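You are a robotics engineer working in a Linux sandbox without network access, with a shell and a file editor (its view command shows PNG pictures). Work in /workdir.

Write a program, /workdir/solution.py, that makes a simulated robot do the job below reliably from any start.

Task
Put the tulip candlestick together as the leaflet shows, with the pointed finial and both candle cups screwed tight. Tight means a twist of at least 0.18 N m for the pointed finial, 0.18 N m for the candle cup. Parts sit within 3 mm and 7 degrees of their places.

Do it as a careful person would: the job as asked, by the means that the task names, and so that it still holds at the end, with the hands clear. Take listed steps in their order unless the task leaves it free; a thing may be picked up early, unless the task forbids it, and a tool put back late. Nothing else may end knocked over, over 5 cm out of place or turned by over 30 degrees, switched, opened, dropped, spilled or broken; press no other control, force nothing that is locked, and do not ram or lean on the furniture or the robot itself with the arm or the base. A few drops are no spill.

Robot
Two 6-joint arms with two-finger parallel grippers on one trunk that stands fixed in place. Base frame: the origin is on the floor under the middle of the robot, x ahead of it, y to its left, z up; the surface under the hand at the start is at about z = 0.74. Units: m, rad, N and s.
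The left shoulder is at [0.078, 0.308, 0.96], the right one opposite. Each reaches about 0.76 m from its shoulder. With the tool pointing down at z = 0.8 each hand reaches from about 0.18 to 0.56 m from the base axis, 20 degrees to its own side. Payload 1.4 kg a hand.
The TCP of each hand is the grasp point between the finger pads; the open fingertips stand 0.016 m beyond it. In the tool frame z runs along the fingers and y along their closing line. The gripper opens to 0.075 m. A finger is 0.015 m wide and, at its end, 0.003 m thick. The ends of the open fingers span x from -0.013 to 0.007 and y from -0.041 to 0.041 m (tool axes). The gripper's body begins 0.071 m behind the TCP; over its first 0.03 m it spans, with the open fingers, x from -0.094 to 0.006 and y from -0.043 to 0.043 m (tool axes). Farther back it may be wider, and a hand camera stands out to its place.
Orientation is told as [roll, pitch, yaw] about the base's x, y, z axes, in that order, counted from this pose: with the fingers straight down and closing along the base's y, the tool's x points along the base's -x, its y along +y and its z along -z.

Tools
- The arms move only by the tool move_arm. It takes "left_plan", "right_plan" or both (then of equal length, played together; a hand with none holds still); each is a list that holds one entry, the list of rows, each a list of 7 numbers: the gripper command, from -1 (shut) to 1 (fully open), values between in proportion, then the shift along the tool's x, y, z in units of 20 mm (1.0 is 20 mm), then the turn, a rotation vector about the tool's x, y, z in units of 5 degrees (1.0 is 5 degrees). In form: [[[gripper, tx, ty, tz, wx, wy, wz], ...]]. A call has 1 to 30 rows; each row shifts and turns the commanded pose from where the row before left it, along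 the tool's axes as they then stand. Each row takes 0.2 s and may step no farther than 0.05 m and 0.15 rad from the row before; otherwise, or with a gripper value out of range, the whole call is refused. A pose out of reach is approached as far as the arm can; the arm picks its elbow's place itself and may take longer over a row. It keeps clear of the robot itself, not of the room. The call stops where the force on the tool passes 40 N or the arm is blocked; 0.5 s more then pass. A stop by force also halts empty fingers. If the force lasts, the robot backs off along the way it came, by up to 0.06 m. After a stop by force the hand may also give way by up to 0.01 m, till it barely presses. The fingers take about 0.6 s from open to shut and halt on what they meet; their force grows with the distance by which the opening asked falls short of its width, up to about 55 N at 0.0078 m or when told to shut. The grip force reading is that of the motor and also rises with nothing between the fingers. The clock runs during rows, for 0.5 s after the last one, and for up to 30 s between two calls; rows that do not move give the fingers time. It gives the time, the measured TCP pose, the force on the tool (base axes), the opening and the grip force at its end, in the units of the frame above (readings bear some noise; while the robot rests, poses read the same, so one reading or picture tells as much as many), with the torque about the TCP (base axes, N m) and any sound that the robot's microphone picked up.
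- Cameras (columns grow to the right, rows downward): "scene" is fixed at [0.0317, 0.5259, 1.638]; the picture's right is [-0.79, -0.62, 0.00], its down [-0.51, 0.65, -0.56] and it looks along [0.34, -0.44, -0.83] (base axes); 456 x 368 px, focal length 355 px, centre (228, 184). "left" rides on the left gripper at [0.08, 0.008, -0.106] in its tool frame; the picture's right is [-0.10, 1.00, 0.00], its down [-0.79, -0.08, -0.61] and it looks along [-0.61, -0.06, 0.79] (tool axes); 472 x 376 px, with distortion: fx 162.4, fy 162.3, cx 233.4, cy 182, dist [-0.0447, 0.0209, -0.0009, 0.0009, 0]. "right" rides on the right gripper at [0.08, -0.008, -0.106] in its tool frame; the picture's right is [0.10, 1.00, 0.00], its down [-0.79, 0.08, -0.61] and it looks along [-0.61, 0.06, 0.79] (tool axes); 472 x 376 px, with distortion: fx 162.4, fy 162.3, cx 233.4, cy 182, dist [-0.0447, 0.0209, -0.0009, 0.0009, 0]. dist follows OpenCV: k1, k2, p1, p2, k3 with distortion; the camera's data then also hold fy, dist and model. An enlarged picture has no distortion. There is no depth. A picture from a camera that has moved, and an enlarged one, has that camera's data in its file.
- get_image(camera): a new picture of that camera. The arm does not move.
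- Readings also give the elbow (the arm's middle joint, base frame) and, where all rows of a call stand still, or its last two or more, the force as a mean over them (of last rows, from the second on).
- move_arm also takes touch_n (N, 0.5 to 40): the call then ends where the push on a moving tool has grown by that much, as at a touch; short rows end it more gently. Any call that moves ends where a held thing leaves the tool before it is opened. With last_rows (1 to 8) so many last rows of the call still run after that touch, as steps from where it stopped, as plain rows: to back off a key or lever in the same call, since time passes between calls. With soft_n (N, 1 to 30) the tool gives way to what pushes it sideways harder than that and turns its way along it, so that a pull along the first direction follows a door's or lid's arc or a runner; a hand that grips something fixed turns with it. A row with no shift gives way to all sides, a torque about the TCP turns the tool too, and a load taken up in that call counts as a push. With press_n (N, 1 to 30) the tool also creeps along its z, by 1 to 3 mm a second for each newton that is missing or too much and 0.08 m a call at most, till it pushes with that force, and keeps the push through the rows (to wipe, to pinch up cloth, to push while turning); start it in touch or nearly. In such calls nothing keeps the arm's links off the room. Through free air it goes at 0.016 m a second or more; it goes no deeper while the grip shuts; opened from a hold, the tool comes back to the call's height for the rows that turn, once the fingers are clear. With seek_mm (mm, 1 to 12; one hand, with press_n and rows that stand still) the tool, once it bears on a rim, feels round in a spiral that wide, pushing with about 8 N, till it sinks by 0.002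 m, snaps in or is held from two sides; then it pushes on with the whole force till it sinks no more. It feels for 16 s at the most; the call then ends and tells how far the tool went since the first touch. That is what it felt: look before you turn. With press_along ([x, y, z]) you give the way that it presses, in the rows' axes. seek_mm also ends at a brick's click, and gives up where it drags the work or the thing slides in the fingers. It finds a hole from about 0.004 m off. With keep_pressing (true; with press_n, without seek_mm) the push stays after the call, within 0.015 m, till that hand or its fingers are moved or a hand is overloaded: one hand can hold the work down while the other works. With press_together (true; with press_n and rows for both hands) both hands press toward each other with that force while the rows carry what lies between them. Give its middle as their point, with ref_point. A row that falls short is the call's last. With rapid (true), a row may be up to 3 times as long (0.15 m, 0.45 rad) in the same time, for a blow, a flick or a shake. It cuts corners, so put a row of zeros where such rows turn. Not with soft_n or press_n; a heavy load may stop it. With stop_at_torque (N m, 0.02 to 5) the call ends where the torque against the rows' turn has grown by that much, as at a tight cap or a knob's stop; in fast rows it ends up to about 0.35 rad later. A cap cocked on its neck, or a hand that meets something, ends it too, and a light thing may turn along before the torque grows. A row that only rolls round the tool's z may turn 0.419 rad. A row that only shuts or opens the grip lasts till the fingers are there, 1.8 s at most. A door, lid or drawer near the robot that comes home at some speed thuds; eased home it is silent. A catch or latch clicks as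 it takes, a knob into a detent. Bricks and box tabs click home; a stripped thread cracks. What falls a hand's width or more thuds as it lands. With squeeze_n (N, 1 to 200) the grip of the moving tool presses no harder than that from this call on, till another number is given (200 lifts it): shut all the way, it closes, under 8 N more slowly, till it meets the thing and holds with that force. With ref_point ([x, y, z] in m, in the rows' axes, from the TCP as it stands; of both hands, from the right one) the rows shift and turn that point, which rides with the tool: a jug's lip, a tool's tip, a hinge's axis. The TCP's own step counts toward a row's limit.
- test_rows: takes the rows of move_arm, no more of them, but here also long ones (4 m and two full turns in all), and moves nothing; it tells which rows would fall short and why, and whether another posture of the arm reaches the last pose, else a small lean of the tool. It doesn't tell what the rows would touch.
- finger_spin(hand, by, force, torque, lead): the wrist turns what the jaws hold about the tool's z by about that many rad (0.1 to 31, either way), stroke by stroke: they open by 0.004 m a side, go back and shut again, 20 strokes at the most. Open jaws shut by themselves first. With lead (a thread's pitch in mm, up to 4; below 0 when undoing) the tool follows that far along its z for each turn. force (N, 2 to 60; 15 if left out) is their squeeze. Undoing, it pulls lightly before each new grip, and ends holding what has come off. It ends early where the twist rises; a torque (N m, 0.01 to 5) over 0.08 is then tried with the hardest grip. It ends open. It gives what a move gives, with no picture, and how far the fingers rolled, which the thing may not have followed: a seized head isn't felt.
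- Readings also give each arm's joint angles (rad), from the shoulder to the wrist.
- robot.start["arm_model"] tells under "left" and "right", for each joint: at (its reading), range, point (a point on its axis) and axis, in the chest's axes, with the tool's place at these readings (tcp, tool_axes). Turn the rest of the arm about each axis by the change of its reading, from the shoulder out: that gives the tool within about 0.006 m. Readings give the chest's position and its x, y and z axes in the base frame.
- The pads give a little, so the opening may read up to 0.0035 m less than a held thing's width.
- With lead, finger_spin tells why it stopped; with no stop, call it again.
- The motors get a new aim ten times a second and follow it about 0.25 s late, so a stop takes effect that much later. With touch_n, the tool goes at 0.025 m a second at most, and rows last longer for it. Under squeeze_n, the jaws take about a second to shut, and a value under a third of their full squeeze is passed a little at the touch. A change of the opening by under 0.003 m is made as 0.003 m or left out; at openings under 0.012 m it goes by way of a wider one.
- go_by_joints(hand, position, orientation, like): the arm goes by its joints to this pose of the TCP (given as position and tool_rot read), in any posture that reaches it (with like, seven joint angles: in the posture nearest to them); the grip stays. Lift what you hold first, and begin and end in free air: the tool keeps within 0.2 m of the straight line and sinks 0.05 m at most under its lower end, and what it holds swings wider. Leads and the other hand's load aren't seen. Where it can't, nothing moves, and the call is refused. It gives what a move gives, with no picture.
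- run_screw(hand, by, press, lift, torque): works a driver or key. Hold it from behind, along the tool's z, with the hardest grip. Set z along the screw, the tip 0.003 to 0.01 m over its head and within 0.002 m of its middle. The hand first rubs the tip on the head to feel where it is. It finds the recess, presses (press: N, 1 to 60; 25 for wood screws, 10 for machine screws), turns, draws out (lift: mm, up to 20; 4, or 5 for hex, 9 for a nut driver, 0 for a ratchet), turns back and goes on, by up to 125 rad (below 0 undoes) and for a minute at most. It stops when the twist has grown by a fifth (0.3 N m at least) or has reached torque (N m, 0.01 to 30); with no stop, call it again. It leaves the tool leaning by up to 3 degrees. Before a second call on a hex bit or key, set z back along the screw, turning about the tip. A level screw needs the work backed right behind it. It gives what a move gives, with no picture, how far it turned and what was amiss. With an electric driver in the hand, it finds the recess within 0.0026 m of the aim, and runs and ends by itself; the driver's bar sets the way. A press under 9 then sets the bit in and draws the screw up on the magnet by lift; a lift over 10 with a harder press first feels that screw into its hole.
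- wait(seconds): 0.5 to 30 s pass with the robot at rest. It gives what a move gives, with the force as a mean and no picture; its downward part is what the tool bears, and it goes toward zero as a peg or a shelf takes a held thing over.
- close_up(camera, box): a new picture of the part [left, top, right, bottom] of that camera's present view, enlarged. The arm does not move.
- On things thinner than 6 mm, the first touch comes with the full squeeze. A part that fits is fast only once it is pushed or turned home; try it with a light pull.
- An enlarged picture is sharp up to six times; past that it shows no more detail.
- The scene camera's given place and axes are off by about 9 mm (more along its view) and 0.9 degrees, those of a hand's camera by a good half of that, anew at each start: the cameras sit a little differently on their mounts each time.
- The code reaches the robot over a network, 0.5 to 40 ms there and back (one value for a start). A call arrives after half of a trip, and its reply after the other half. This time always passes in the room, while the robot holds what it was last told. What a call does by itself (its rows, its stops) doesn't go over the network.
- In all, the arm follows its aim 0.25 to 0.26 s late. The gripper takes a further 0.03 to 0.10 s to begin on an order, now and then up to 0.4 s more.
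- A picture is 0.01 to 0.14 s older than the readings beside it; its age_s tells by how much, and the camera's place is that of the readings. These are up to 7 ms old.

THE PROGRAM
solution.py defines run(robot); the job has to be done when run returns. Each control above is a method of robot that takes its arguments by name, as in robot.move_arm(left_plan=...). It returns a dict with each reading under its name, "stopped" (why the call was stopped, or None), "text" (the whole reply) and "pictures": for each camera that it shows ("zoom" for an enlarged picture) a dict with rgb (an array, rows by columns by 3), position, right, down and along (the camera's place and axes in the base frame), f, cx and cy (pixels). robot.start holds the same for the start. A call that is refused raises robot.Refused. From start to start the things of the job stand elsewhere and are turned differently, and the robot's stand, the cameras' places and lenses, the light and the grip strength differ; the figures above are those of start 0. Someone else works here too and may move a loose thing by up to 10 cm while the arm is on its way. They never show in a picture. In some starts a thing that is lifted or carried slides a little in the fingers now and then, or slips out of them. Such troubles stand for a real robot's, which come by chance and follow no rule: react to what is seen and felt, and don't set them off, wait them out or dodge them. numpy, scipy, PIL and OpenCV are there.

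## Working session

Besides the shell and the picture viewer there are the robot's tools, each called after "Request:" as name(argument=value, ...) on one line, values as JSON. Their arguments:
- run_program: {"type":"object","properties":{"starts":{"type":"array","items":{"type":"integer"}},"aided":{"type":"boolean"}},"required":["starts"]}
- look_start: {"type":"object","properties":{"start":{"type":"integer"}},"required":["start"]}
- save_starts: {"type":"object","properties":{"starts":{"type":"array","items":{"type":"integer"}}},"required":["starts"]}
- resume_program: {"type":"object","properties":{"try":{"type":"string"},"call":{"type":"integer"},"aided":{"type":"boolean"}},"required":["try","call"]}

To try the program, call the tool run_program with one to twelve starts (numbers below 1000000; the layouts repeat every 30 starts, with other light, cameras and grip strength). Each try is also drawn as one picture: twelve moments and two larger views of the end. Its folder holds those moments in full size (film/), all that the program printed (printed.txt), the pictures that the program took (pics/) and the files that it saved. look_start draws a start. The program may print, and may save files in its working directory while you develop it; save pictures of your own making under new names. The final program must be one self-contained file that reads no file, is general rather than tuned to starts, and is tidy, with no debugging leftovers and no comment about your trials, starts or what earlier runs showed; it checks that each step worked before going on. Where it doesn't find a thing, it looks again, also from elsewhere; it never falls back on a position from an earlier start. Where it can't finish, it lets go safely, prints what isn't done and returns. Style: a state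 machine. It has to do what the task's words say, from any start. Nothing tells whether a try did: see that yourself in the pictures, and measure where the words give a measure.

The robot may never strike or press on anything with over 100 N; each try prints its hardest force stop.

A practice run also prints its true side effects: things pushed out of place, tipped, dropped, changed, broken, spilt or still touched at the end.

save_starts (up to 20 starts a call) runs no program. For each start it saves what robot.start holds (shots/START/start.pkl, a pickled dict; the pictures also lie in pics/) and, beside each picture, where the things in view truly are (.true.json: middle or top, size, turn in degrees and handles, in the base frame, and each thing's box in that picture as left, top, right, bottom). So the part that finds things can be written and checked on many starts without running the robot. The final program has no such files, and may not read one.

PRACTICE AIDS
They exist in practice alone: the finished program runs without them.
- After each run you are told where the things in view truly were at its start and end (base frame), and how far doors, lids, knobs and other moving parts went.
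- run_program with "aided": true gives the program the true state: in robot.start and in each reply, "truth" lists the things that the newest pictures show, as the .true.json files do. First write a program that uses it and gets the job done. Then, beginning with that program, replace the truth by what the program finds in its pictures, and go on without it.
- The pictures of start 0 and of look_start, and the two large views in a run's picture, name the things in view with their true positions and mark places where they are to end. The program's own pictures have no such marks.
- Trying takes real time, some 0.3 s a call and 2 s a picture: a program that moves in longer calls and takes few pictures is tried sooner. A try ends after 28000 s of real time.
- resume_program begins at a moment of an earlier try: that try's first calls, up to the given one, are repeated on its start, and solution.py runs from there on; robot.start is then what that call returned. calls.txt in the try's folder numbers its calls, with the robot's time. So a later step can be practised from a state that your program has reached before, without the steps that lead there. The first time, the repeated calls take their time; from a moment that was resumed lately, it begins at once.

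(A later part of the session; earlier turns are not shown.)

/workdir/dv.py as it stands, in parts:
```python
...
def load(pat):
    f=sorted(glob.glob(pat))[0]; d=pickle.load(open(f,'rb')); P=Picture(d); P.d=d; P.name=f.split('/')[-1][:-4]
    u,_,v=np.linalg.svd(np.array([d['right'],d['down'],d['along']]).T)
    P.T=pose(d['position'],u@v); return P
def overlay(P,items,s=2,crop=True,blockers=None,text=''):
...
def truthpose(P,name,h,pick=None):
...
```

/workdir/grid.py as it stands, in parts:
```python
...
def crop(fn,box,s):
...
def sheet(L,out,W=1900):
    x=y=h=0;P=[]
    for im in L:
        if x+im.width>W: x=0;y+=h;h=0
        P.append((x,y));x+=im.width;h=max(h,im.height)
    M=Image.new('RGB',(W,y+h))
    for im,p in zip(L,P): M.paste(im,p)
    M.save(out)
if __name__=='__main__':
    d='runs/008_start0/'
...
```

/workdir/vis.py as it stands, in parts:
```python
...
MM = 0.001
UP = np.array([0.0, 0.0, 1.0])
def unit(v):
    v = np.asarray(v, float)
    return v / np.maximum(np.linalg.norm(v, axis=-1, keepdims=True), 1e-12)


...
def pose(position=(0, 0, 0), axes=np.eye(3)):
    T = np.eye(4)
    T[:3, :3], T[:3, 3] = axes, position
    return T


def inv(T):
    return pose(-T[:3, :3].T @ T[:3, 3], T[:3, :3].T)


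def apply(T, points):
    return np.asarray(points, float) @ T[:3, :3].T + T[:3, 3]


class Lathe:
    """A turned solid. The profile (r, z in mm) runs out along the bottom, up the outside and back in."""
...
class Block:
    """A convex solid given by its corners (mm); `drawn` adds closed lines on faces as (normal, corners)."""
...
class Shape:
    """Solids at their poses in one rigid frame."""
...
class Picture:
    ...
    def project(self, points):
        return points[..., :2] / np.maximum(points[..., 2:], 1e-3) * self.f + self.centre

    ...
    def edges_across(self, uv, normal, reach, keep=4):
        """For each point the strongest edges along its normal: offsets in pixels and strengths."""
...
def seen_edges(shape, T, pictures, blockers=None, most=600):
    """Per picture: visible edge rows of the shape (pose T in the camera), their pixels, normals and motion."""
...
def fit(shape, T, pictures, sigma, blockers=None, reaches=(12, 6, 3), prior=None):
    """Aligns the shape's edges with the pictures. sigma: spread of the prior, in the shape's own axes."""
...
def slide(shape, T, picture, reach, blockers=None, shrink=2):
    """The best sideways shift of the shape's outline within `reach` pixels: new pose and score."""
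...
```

View /workdir/tmp/a.png

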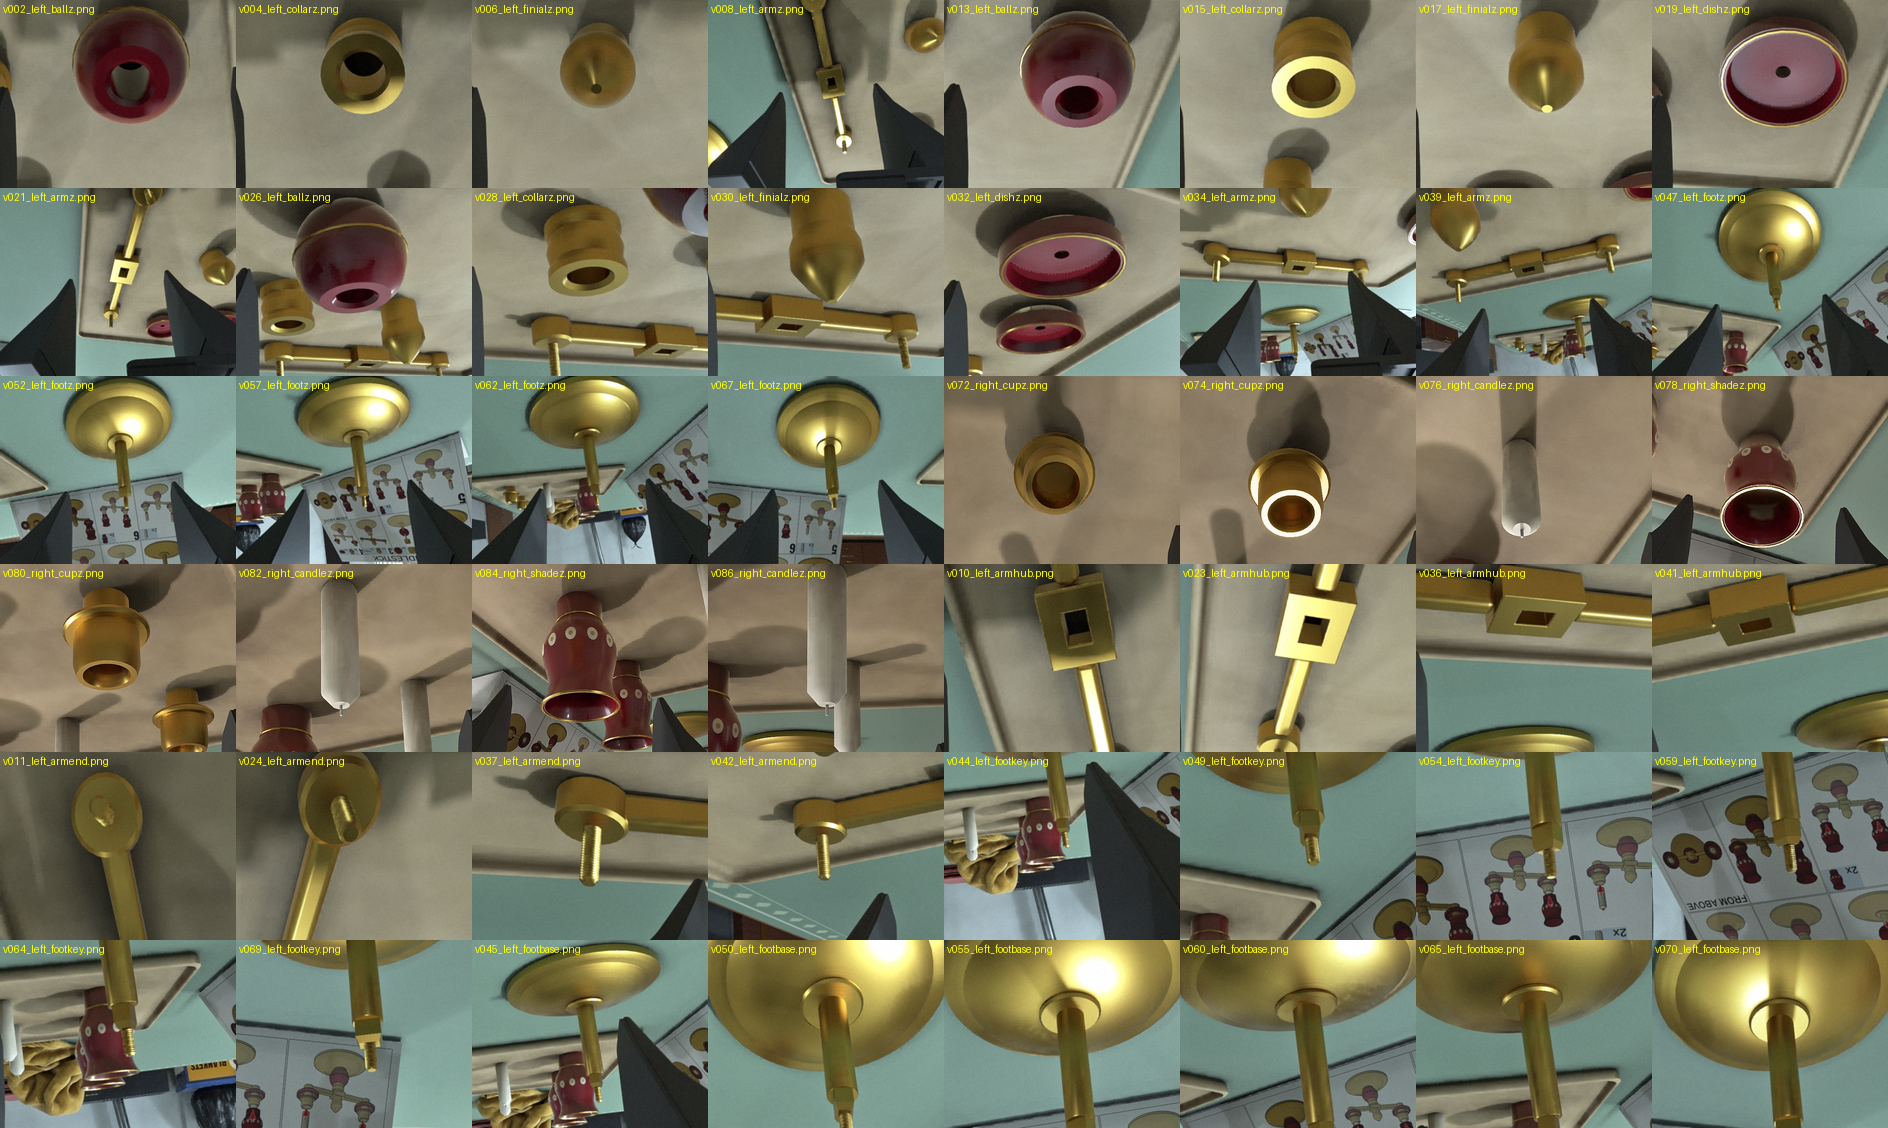

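```bash
cd /workdir; cat > calib.py <<'EOF'
from dv import *
import json
PROF={
'ball':([(9.8,0),(14.5,0),(19.5,5),(22.7,10.5),(24.5,16),(25,20.3),(25.7,21),(25,21.7),(24.5,26),(22.7,31.5),(19.5,37),(14.5,42),(9.8,42),(8.6,40.5),(8.6,1.5)],42),
'collar':([(9.8,0),(14,0),(15,1.2),(15,4.5),(14,6),(14.6,9),(15,12),(14.6,15),(14,18),(15,20),(15,24),(9.8,24),(8.6,22.5),(8.6,1.5)],24),
'finial':([(3.5,0),(12,0),(12,14),(14.3,20),(14.3,27),(11,33),(6,39.5),(2,44),(0,44),(0,16),(2.8,16),(2.8,1)],44),
'dish':([(4,0),(19,0),(28,7),(28,15),(27,16),(26,16),(25,15),(23.5,6),(3.3,5),(3.3,1)],16),
'cup':([(3.5,0),(11.5,0),(11.5,14),(19.5,14),(20.5,15.5),(20.5,17.5),(15.5,17.5),(15.5,30),(14.5,40),(11,40),(9.7,38),(9.7,22),(0,22),(0,18),(2.8,18),(2.8,1)],40),
'candle':([(0,0),(8,0),(9,1.5),(9,57),(4.5,64),(0,64)],64),
'shade':([(17,0),(19.5,0),(19.5,21),(20.3,22),(19.8,23),(25,33),(28.3,42),(29,50),(28.3,58),(26,68),(24.3,77),(25.5,85),(28.5,91),(28.5,92.3),(26.5,92.3),(22.3,77),(27,50),(16.5,22),(16.5,1)],92),
'foot':([(0,0),(72,0),(72,5),(60,11),(50,17),(35,22.5),(17,26),(17,28),(15,30),(8,30),(8,94),(0,94)],120),
}
def views(name):
    out=[]
    pats=[f'runs/009_start28/*_{name}z.pkl',f'runs/006_start0/*_{name}z.pkl',f'runs/008_start0/*_{name}sidez.pkl',f'runs/008_start0/*_{name}belowz.pkl']
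    for pat in pats:
        for f in sorted(glob.glob(pat)):
            if 'v014_left_collar' in f or ('006' in f.split('/')[1] and name=='candle'): continue
            P=load(f); G=[P]
            if name=='foot' and '009' in f:
                n=int(f.split('/')[-1][1:4]); G+=[load(f'runs/009_start28/v{n+2:03d}*.pkl'),load(f'runs/009_start28/v{n+3:03d}*.pkl')]
            out.append(G)
    return out
def calib(name,iters=6,fixed=()):
    prof,h=PROF[name]; prof=np.array(prof,float); p0=prof.copy()
    V=views(name); Ts=[];T0=[]
    sh=Shape(Lathe(prof))
    sig=[.01,.01,.01,.05,.05,1e-4]
    for G in V:
        T=inv(G[0].T)@truthpose(G[0],name,h*MM); T,s=slide(sh,T,G[0],60); T0.append(T)
        T,sup,_=fit(sh,T,G,sig,reaches=(10,6)); Ts.append(T)
    n=len(prof)
    for it in range(iters):
        sh=Shape(Lathe(prof,spacing=0.7)); A=np.zeros((2*n,2*n));b=np.zeros(2*n); sups=[]
        reach=6 if it<2 else 3
        for k,G in enumerate(V):
            Ts[k],sup,_=fit(sh,Ts[k],G,sig,reaches=(reach,),prior=T0[k]); sups.append(sup)
            Js=[];Ks=[];ds=[];ws=[]
            for P,rows,uv,nm,pull in seen_edges(sh,Ts[k],G,most=1500):
                off,st=P.edges_across(uv,nm,reach); like=st**2/(st**2+9)*np.exp(-0.5*(off/(reach/2))**2); like/=like.sum(1,keepdims=True)+0.2
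                w=like.sum(1); d=(like*off).sum(1)/(w+1e-9)
                rad=unit(rows[:,:3]*[1,1,0]); gr=(pull*rad).sum(1)*MM; gz=pull[:,2]*MM
                j=np.floor(rows[:,10]).astype(int); fr=rows[:,10]-j; K=np.zeros((len(j),2*n)); i=np.arange(len(j))
                for jj,ww in ((j,1-fr),((j+1)%n,fr)): K[i,2*jj]+=gr*ww; K[i,2*jj+1]+=gz*ww
                Js.append(np.hstack([pull,np.cross(rows[:,:3],pull)]));Ks.append(K);ds.append(d);ws.append(w/8)
            if not Js: continue
            J=np.vstack(Js);K=np.vstack(Ks);d=np.hstack(ds);w=np.hstack(ws)
            H=(J.T*w)@J+np.diag(1/np.array(sig)**2); B=(K.T*w)@J; Hi=np.linalg.inv(H)
            A+=(K.T*w)@K-B@Hi@B.T; b+=K.T@(w*d)-B@Hi@(J.T@(w*d))
        reg=np.full(2*n,1/1.0**2)
        for j,(r,z) in enumerate(p0):
            if r==0: reg[2*j]=1e6
            if z==0 or z==h: reg[2*j+1]=1e6
        for j in fixed: reg[j]=1e6
        prof+=np.linalg.solve(A+np.diag(reg+1),b+reg*(p0-prof).ravel()).reshape(n,2)
    print(name,[(round(float(r),1),round(float(z),1)) for r,z in prof]); print('   support',np.round(sups,2))
    print('   depth err mm',np.round([(np.linalg.norm(T[:3,3])-np.linalg.norm(t[:3,3]))*1e3 for T,t in zip(Ts,T0)],1))
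    return [overlay(G[0],[(Shape(Lathe(prof,spacing=1.5)),T)],2) for G,T in zip(V,Ts)]
if __name__=='__main__':
    L=[]
    for name in sys.argv[1:]: L+=calib(name,fixed=(2,) if name=='foot' else ())
    sheet(L,'tmp/a.png')
EOF
python3 calib.py ball collar finial dish
```

```text
ball [(10.1, -0.0), (15.4, 0.0), (20.0, 4.1), (23.2, 9.3), (24.8, 15.9), (26.1, 20.9), (26.2, 21.0), (25.7, 21.8), (24.8, 26.4), (23.3, 32.2), (20.6, 37.2), (15.8, 42.0), (10.3, 42.0), (8.4, 39.4), (9.1, 1.7)]
   support [0.67 0.75 0.74 0.78 0.79 0.47 0.55]
   depth err mm [ -7.2  -4.9  -6.3  -9.4 -10.1  16.8  15.8]
collar [(10.1, -0.0), (15.4, 0.0), (15.6, 1.0), (15.9, 3.9), (14.0, 5.8), (14.9, 8.8), (15.6, 12.0), (14.9, 15.1), (14.1, 17.9), (15.3, 19.3), (15.7, 24.0), (10.2, 24.0), (8.4, 21.2), (8.7, 2.2)]
   support [0.62 0.66 0.61 0.7  0.35 0.47]
   depth err mm [-6.9 -4.9 -5.3 -9.6 11.  15.5]
finial [(4.1, -0.0), (12.8, 0.0), (12.8, 14.7), (14.7, 19.9), (14.9, 27.7), (10.8, 34.3), (6.6, 39.3), (2.0, 44.0), (0.0, 44.0), (0.0, 16.0), (2.8, 16.0), (3.0, 1.0)]
   support [0.7  0.8  0.82 0.78 0.87 0.52 0.59]
   depth err mm [-5.2 -2.2 -3.  -8.  -7.2 18.  17.5]
dish [(3.4, 0.0), (19.2, 0.0), (28.6, 7.1), (28.1, 15.2), (27.5, 16.0), (27.0, 16.0), (25.5, 13.5), (24.9, 5.3), (3.4, 7.7), (3.3, 1.0)]
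   support [0.58 0.59 0.69 0.68 0.33 0.58]
   depth err mm [-5.3 -3.2 -6.6 -5.6  6.5 13.2]
```

View /workdir/tmp/a.png

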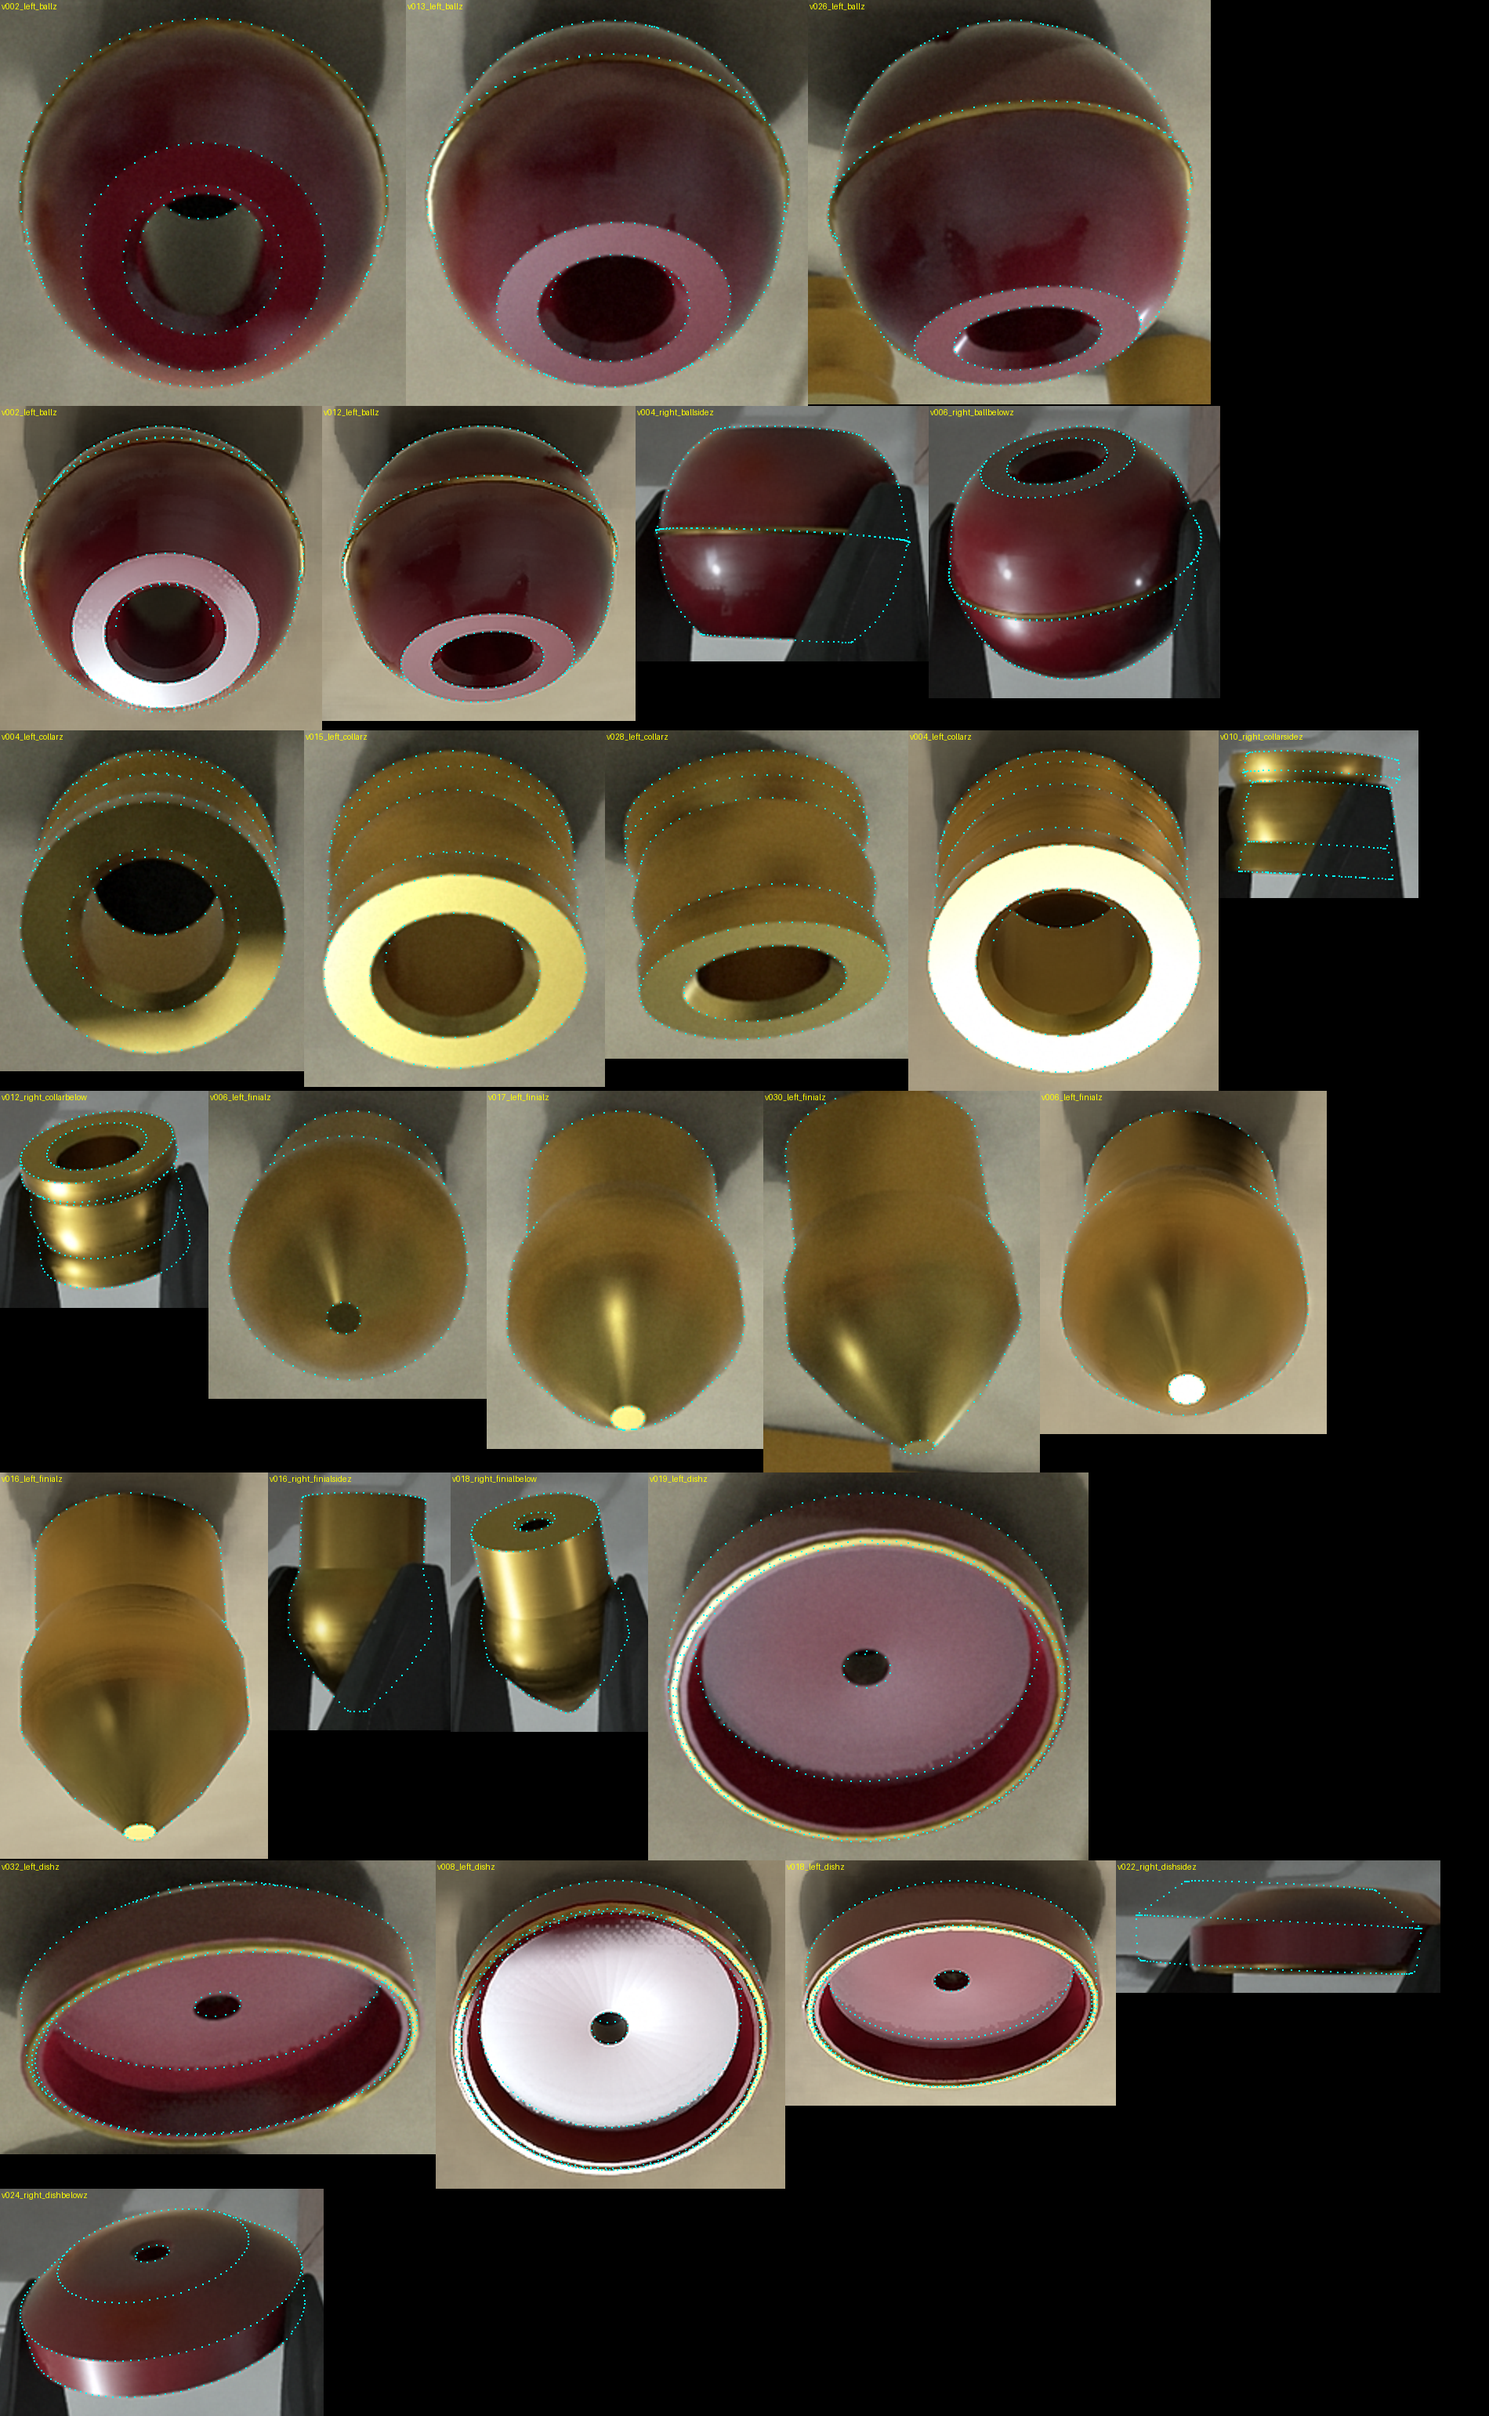

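```bash
cd /workdir; python3 - <<'EOF'
import re
s=open('calib.py').read()
a=s.index("PROF={"); b=s.index("def views")
s=s[:a]+'''PROF={
'ball':([(10.3,0),(16,0),(20.3,4.3),(23.4,9.5),(25.2,15.3),(25.7,20.3),(26.4,21),(25.7,21.7),(25.2,26.7),(23.4,32.5),(20.3,37.7),(16,42),(10.3,42),(8.4,39.5),(8.4,2.5)],42),
'collar':([(10.3,0),(15,0),(16,1.2),(16,4),(14.3,6),(15.3,9),(16,12),(15.3,15),(14.3,18),(16,20),(16,24),(10.3,24),(8.4,21.5),(8.4,2.5)],24),
'finial':([(3.2,0),(13,0),(13,15),(15,20),(15,28),(11,34.3),(2,44),(0,44),(0,16),(2.8,16),(2.8,1)],44),
'dish':([(3.4,0),(20,0),(29,7),(29,16),(28.3,16),(27.5,16.7),(26.7,16),(26,16),(26,6),(3.4,6)],16),
'cup':([(3.2,0),(12,0),(12,14),(19.5,14),(20.5,15.5),(20.5,17.5),(15.8,17.5),(15.8,30),(14.5,40),(11,40),(9.7,38),(9.7,22),(0,22),(0,18),(2.8,18),(2.8,1)],40),
'candle':([(0,0),(8,0),(9,1.5),(9,58),(4.5,64),(0,64)],64),
'shade':([(17,0),(20,0),(20,21),(20.8,22),(20.3,23),(25.5,33),(29,42),(30,50),(29,58),(26.5,68),(25,77),(26,85),(29,91),(29,92.3),(27,92.3),(22.3,77),(27,50),(16.5,22),(16.5,1)],92),
'foot':([(0,0),(72,0),(72,5),(60,11),(50,17),(35,22.5),(17,26),(17,28),(15,30),(8,30),(8,94),(0,94)],120),
}
'''+s[b:]
s=s.replace("pats=[f'runs/009_start28/*_{name}z.pkl',f'runs/006_start0/*_{name}z.pkl',f'runs/008_start0/*_{name}sidez.pkl',f'runs/008_start0/*_{name}belowz.pkl']","pats=[f'runs/009_start28/*_{name}z.pkl',f'runs/006_start0/*_{name}z.pkl']")
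s=s.replace("T,sup,_=fit(sh,T,G,sig,reaches=(10,6)); Ts.append(T)","""best=None
        for dz in (-.012,-.006,0,.006):
            Tt,s=slide(sh,pose(unit(T[:3,3])*dz)@T,G[0],20)
            Tt,sup,_=fit(sh,Tt,G,sig,reaches=(10,6,3))
            if best is None or sup>best[0]: best=(sup,Tt)
        Ts.append(best[1])""")
s=s.replace("if r==0: reg[2*j]=1e6","if r==0 or r==RMAX[name]: reg[2*j]=1e6")
s=s.replace("def views","RMAX=dict(ball=-1,collar=16,finial=15,dish=29,cup=20.5,candle=9,shade=30,foot=72)\ndef views")
s=s.replace("T)],2) for G,T in zip(V,Ts)]","T)],2) for G,T in list(zip(V,Ts))[:4]]")
open('calib.py','w').write(s)
EOF
python3 calib.py ball collar finial dish;  python3 calib.py cup candle shade foot
```

```text
ball [(10.3, 0.0), (15.7, 0.0), (20.2, 3.9), (23.2, 8.8), (24.9, 15.3), (25.9, 20.4), (26.4, 20.9), (25.8, 21.8), (24.8, 26.9), (23.3, 32.5), (20.7, 37.2), (15.9, 42.0), (10.4, 42.0), (8.6, 39.9), (8.7, 2.6)]
   support [0.66 0.78 0.74 0.79 0.8 ]
   depth err mm [-5.8 -3.4 -5.  -8.2 -8.7]
collar [(10.3, -0.0), (16.0, -0.0), (16.0, 1.2), (16.0, 3.6), (14.6, 6.1), (15.3, 9.0), (16.0, 11.7), (15.2, 15.0), (14.6, 18.1), (16.0, 19.8), (16.0, 24.0), (10.4, 24.0), (8.5, 20.8), (8.5, 2.1)]
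   support [0.68 0.74 0.65 0.79]
   depth err mm [-3.6 -1.2 -2.  -6.1]
finial [(3.2, 0.0), (12.9, -0.0), (13.0, 14.9), (15.0, 20.2), (15.0, 28.0), (9.9, 35.8), (2.0, 44.0), (0.0, 44.0), (0.0, 16.0), (2.8, 16.0), (2.8, 1.0)]
   support [0.7  0.8  0.83 0.78 0.88]
   depth err mm [-2.5  0.5 -1.  -5.5 -5.2]
dish [(3.2, -0.0), (19.4, 0.0), (29.0, 7.4), (29.0, 16.0), (28.7, 16.0), (28.2, 16.9), (27.2, 16.0), (27.0, 16.0), (25.1, 7.7), (3.5, 8.2)]
   support [0.63 0.6  0.68 0.74]
   depth err mm [ 6.7  1.5 -2.5  0.7]
cup [(3.2, 0.0), (11.0, -0.0), (11.9, 14.0), (18.8, 14.9), (20.5, 16.3), (20.5, 17.4), (15.4, 19.0), (15.6, 32.0), (13.9, 40.0), (10.9, 40.0), (10.7, 38.0), (9.1, 20.1), (0.0, 22.0), (0.0, 18.0), (2.8, 18.0), (2.8, 1.0)]
   support [0.72 0.78 0.73 0.78 0.79]
   depth err mm [11.1 10.6 -3.6  9.3  5.3]
candle [(0.0, 0.0), (8.5, -0.0), (9.0, 1.3), (9.0, 57.9), (4.0, 64.0), (0.0, 64.0)]
   support [0.67 0.72 0.72]
   depth err mm [10.1 -0.7 -1.2]
shade [(17.0, 0.0), (19.9, 0.0), (19.7, 20.4), (20.7, 21.4), (20.0, 21.1), (26.2, 33.1), (29.5, 41.3), (30.0, 48.9), (27.8, 57.7), (25.4, 68.0), (24.7, 76.7), (26.0, 85.4), (29.3, 91.7), (30.0, 94.2), (28.6, 94.8), (22.0, 77.0), (27.0, 50.0), (16.5, 22.0), (16.5, 1.0)]
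   support [0.66 0.7  0.57 0.55]
   depth err mm [15.8  6.5 15.7 14.3]
foot [(0.0, 0.0), (72.0, 0.0), (72.0, 5.9), (62.1, 11.9), (50.0, 16.8), (35.0, 22.5), (17.0, 26.0), (16.7, 26.1), (14.3, 30.0), (7.9, 28.4), (7.9, 93.9), (0.0, 94.0)]
   support [0.7  0.74 0.7  0.66 0.75 0.76 0.74]
   depth err mm [-8.  -2.2 -4.  -5.5  0.1 -5.9 -5.4]
```

View /workdir/tmp/a.png

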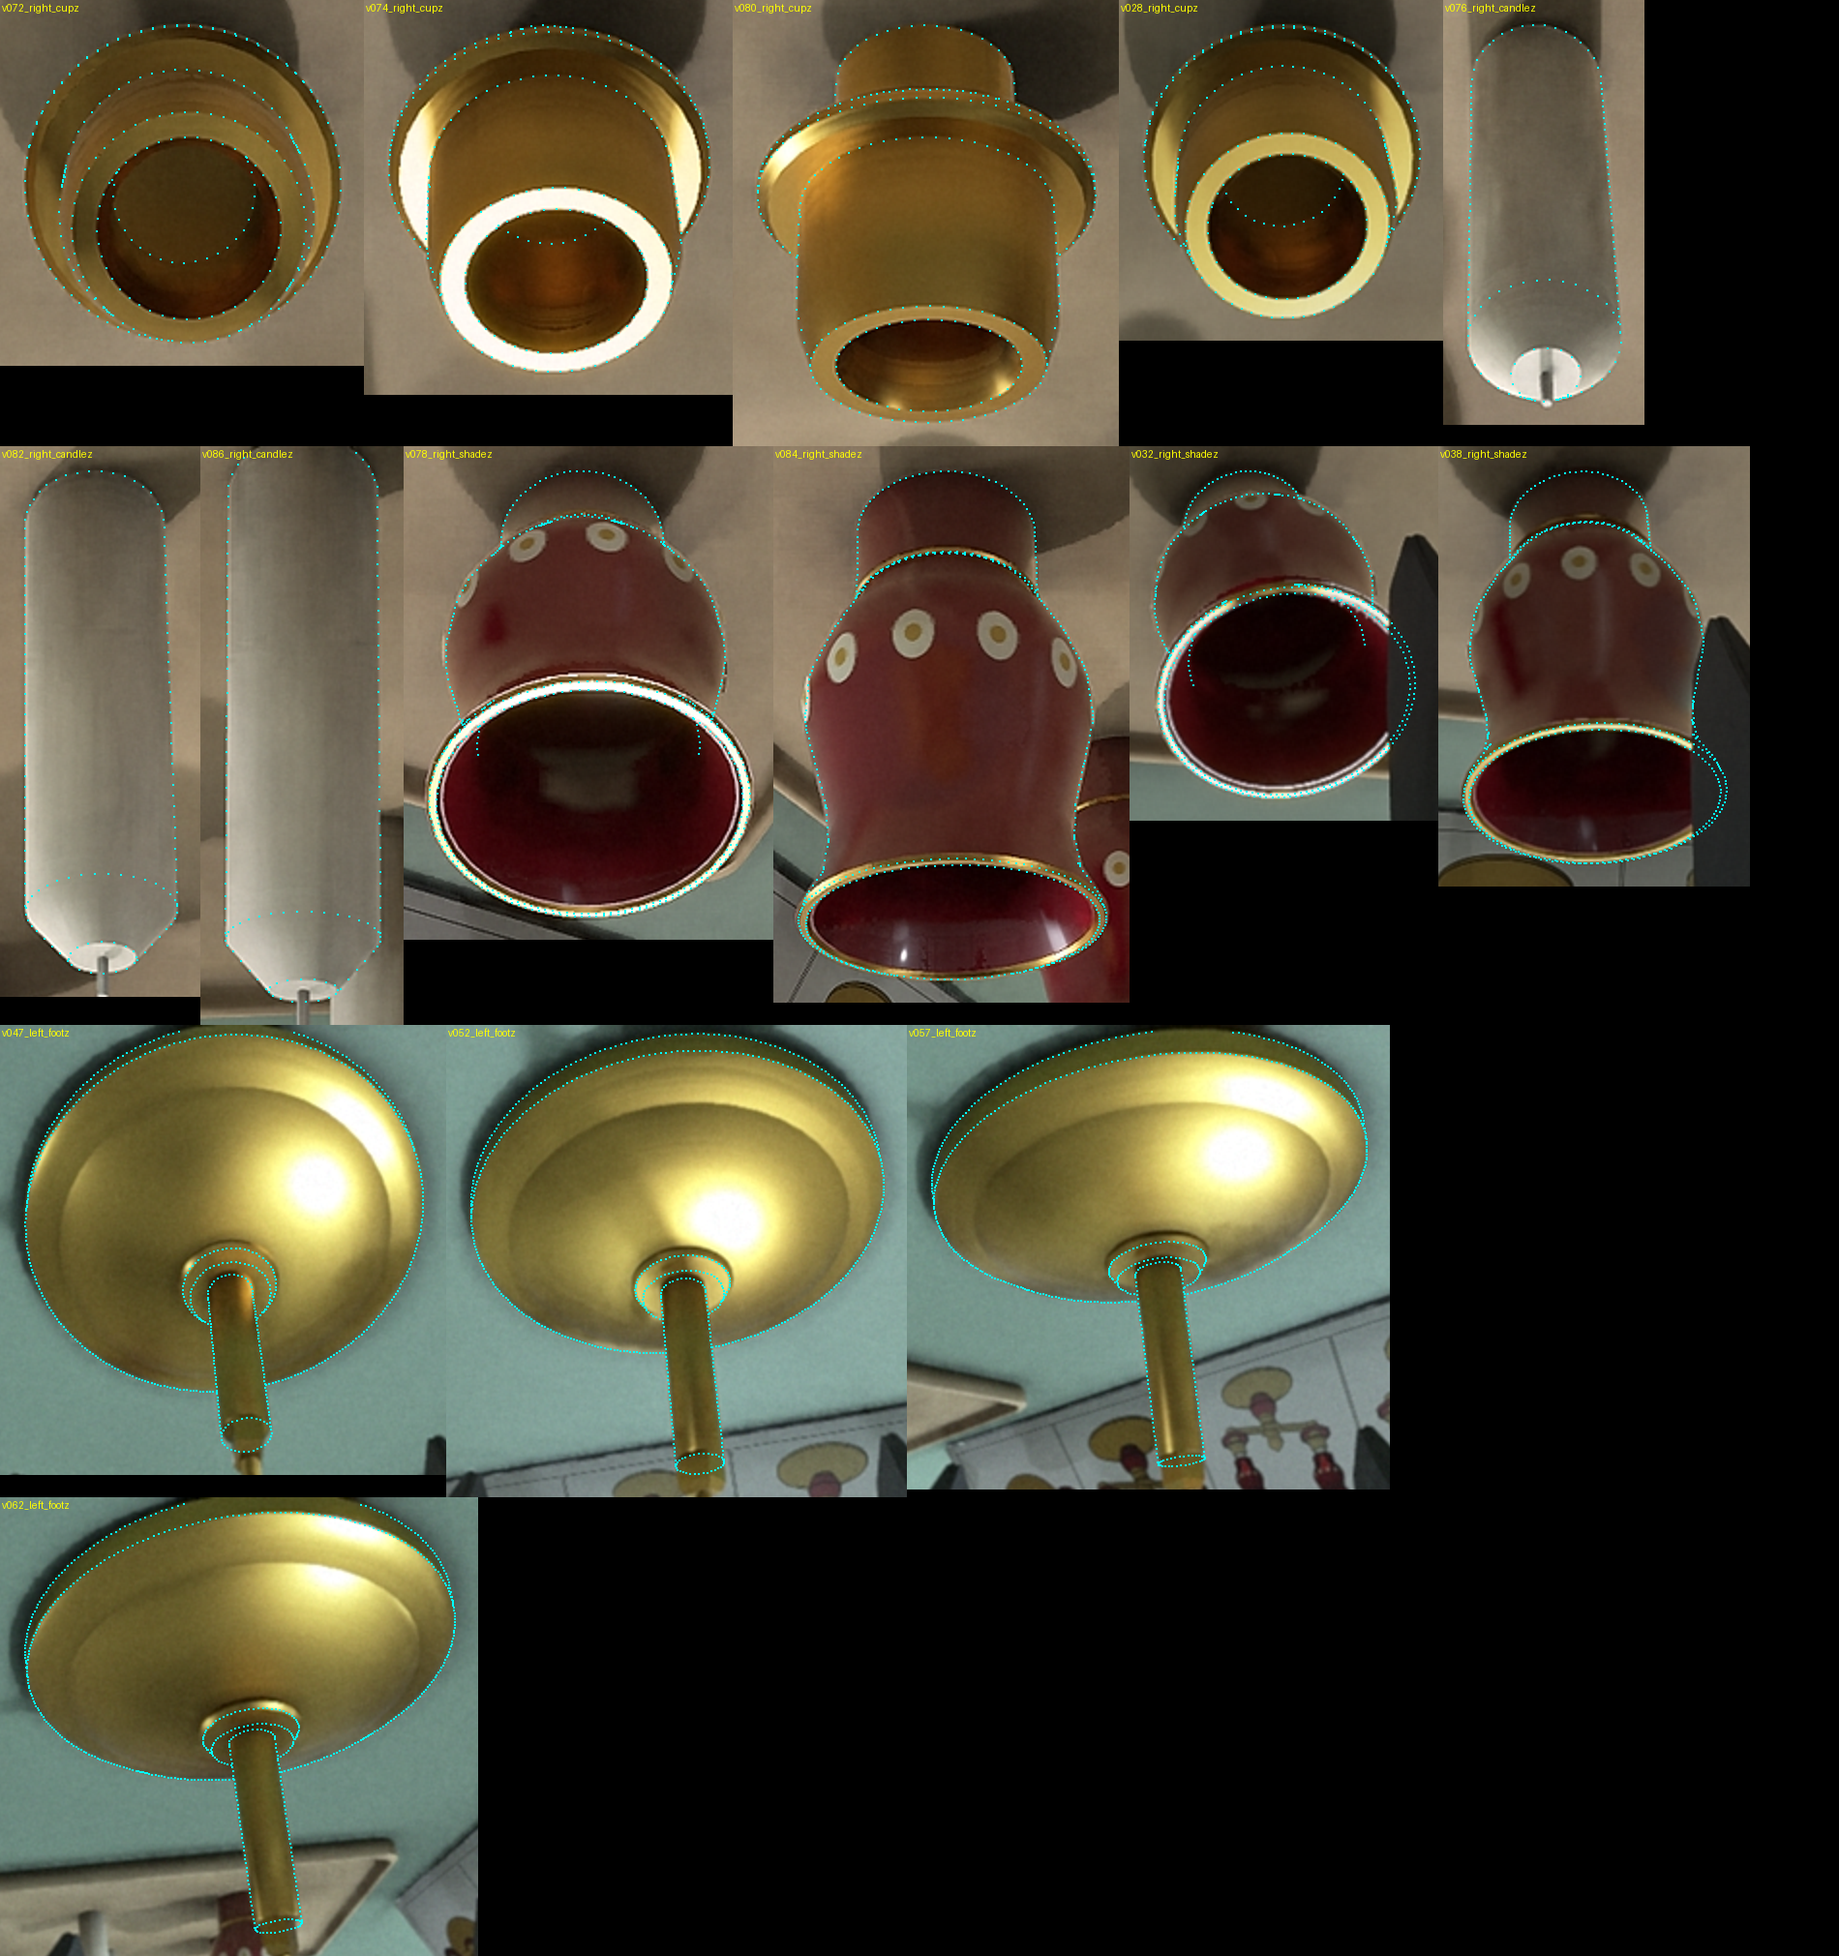

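```bash
cd /workdir; cat > models.py <<'EOF'
from vis import *


def box(x, y, z0, z1, at=0):
    return [(at + i * x / 2, j * y / 2, z) for i in (-1, 1) for j in (-1, 1) for z in (z0, z1)]


def rectangle(x, y, z):
    return [(x / 2, y / 2, z), (-x / 2, y / 2, z), (-x / 2, -y / 2, z), (x / 2, -y / 2, z)]


def rod(x0, x1):
    section = [(4.5, 4.5), (4.5, 9.5), (2, 12.5), (-2, 12.5), (-4.5, 9.5), (-4.5, 4.5), (-2, 1.5), (2, 1.5)]
    return Block([(x, y, z) for x in (x0, x1) for y, z in section], spacing=2)


def stud(z0, z1, x=0):
    return Lathe([(0, z0), (2.8, z0), (2.8, z1 - 1), (2, z1), (0, z1)], at=(x, 0, 0), spacing=0.7)


BASE = Lathe([(0, 0), (72, 0), (72, 6), (62, 12), (56, 14), (40, 19.5), (18, 22), (18, 25), (17, 26), (8, 26), (8, 92), (0, 92)],
             lines=(4,), spacing=2)
KEY = Block(box(13, 9, 92, 104), spacing=0.6)
FOOT = Shape(BASE, KEY, stud(104, 120))
BOSS = [(0, 0), (11, 0), (12, 1), (12, 13), (11, 14), (0, 14)]
ARM = Shape(Block(box(32, 28, 0, 14), drawn=[(UP, rectangle(14, 10, 14))]), rod(16, 74), rod(-16, -74),
            Lathe(BOSS, at=(85, 0, 0)), Lathe(BOSS, at=(-85, 0, 0)), stud(14, 36, 85), stud(14, 36, -85))
EOF
cat > t1.py <<'EOF'
from dv import *
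from models import *
L=[]
sig=[.01,.01,.01,.05,.05,1e-4]
for n in (47,52,57,62,67):
    G=[load(f'runs/009_start28/v{n+k:03d}*.pkl') for k in (0,2,3)]
    T=inv(G[0].T)@truthpose(G[0],'foot',.12); T,s=slide(FOOT,T,G[0],60); T,sup,_=fit(FOOT,T,G,sig,reaches=(10,6,3,3)); print(sup)
    P=G[1]; uv=P.project(apply(T,[0,0,.103])); 
    im=overlay(P,[(FOOT,T)],3,crop=False); raw=overlay(P,[],3,crop=False); u,v=uv*3
    L+=[raw.crop((u-90,v-170,u+90,v+170)),im.crop((u-90,v-170,u+90,v+170))]
for n in (8,21,34,39):
    G=[load(f'runs/009_start28/v{n+k:03d}*.pkl') for k in (0,2,3)]
    T=inv(G[0].T)@truthpose(G[0],'arm',.036); T,s=slide(ARM,T,G[0],60); T,sup,_=fit(ARM,T,G,[.01]*3+[.05]*3,reaches=(10,6,3,3)); print(sup)
    L+=[overlay(G[k],[(ARM,T)],2,crop=False).crop((240,130,700,600)) for k in (1,2)]
sheet(L,'tmp/a.png')
EOF
python3 t1.py
```

```text
0.4431922104613963
0.5238113843434913
0.4964669915704785
0.46667904595391235
0.548907508032601
0.24101921335559792
0.23983255867839037
0.17684939128267102
0.19322355968507557
```

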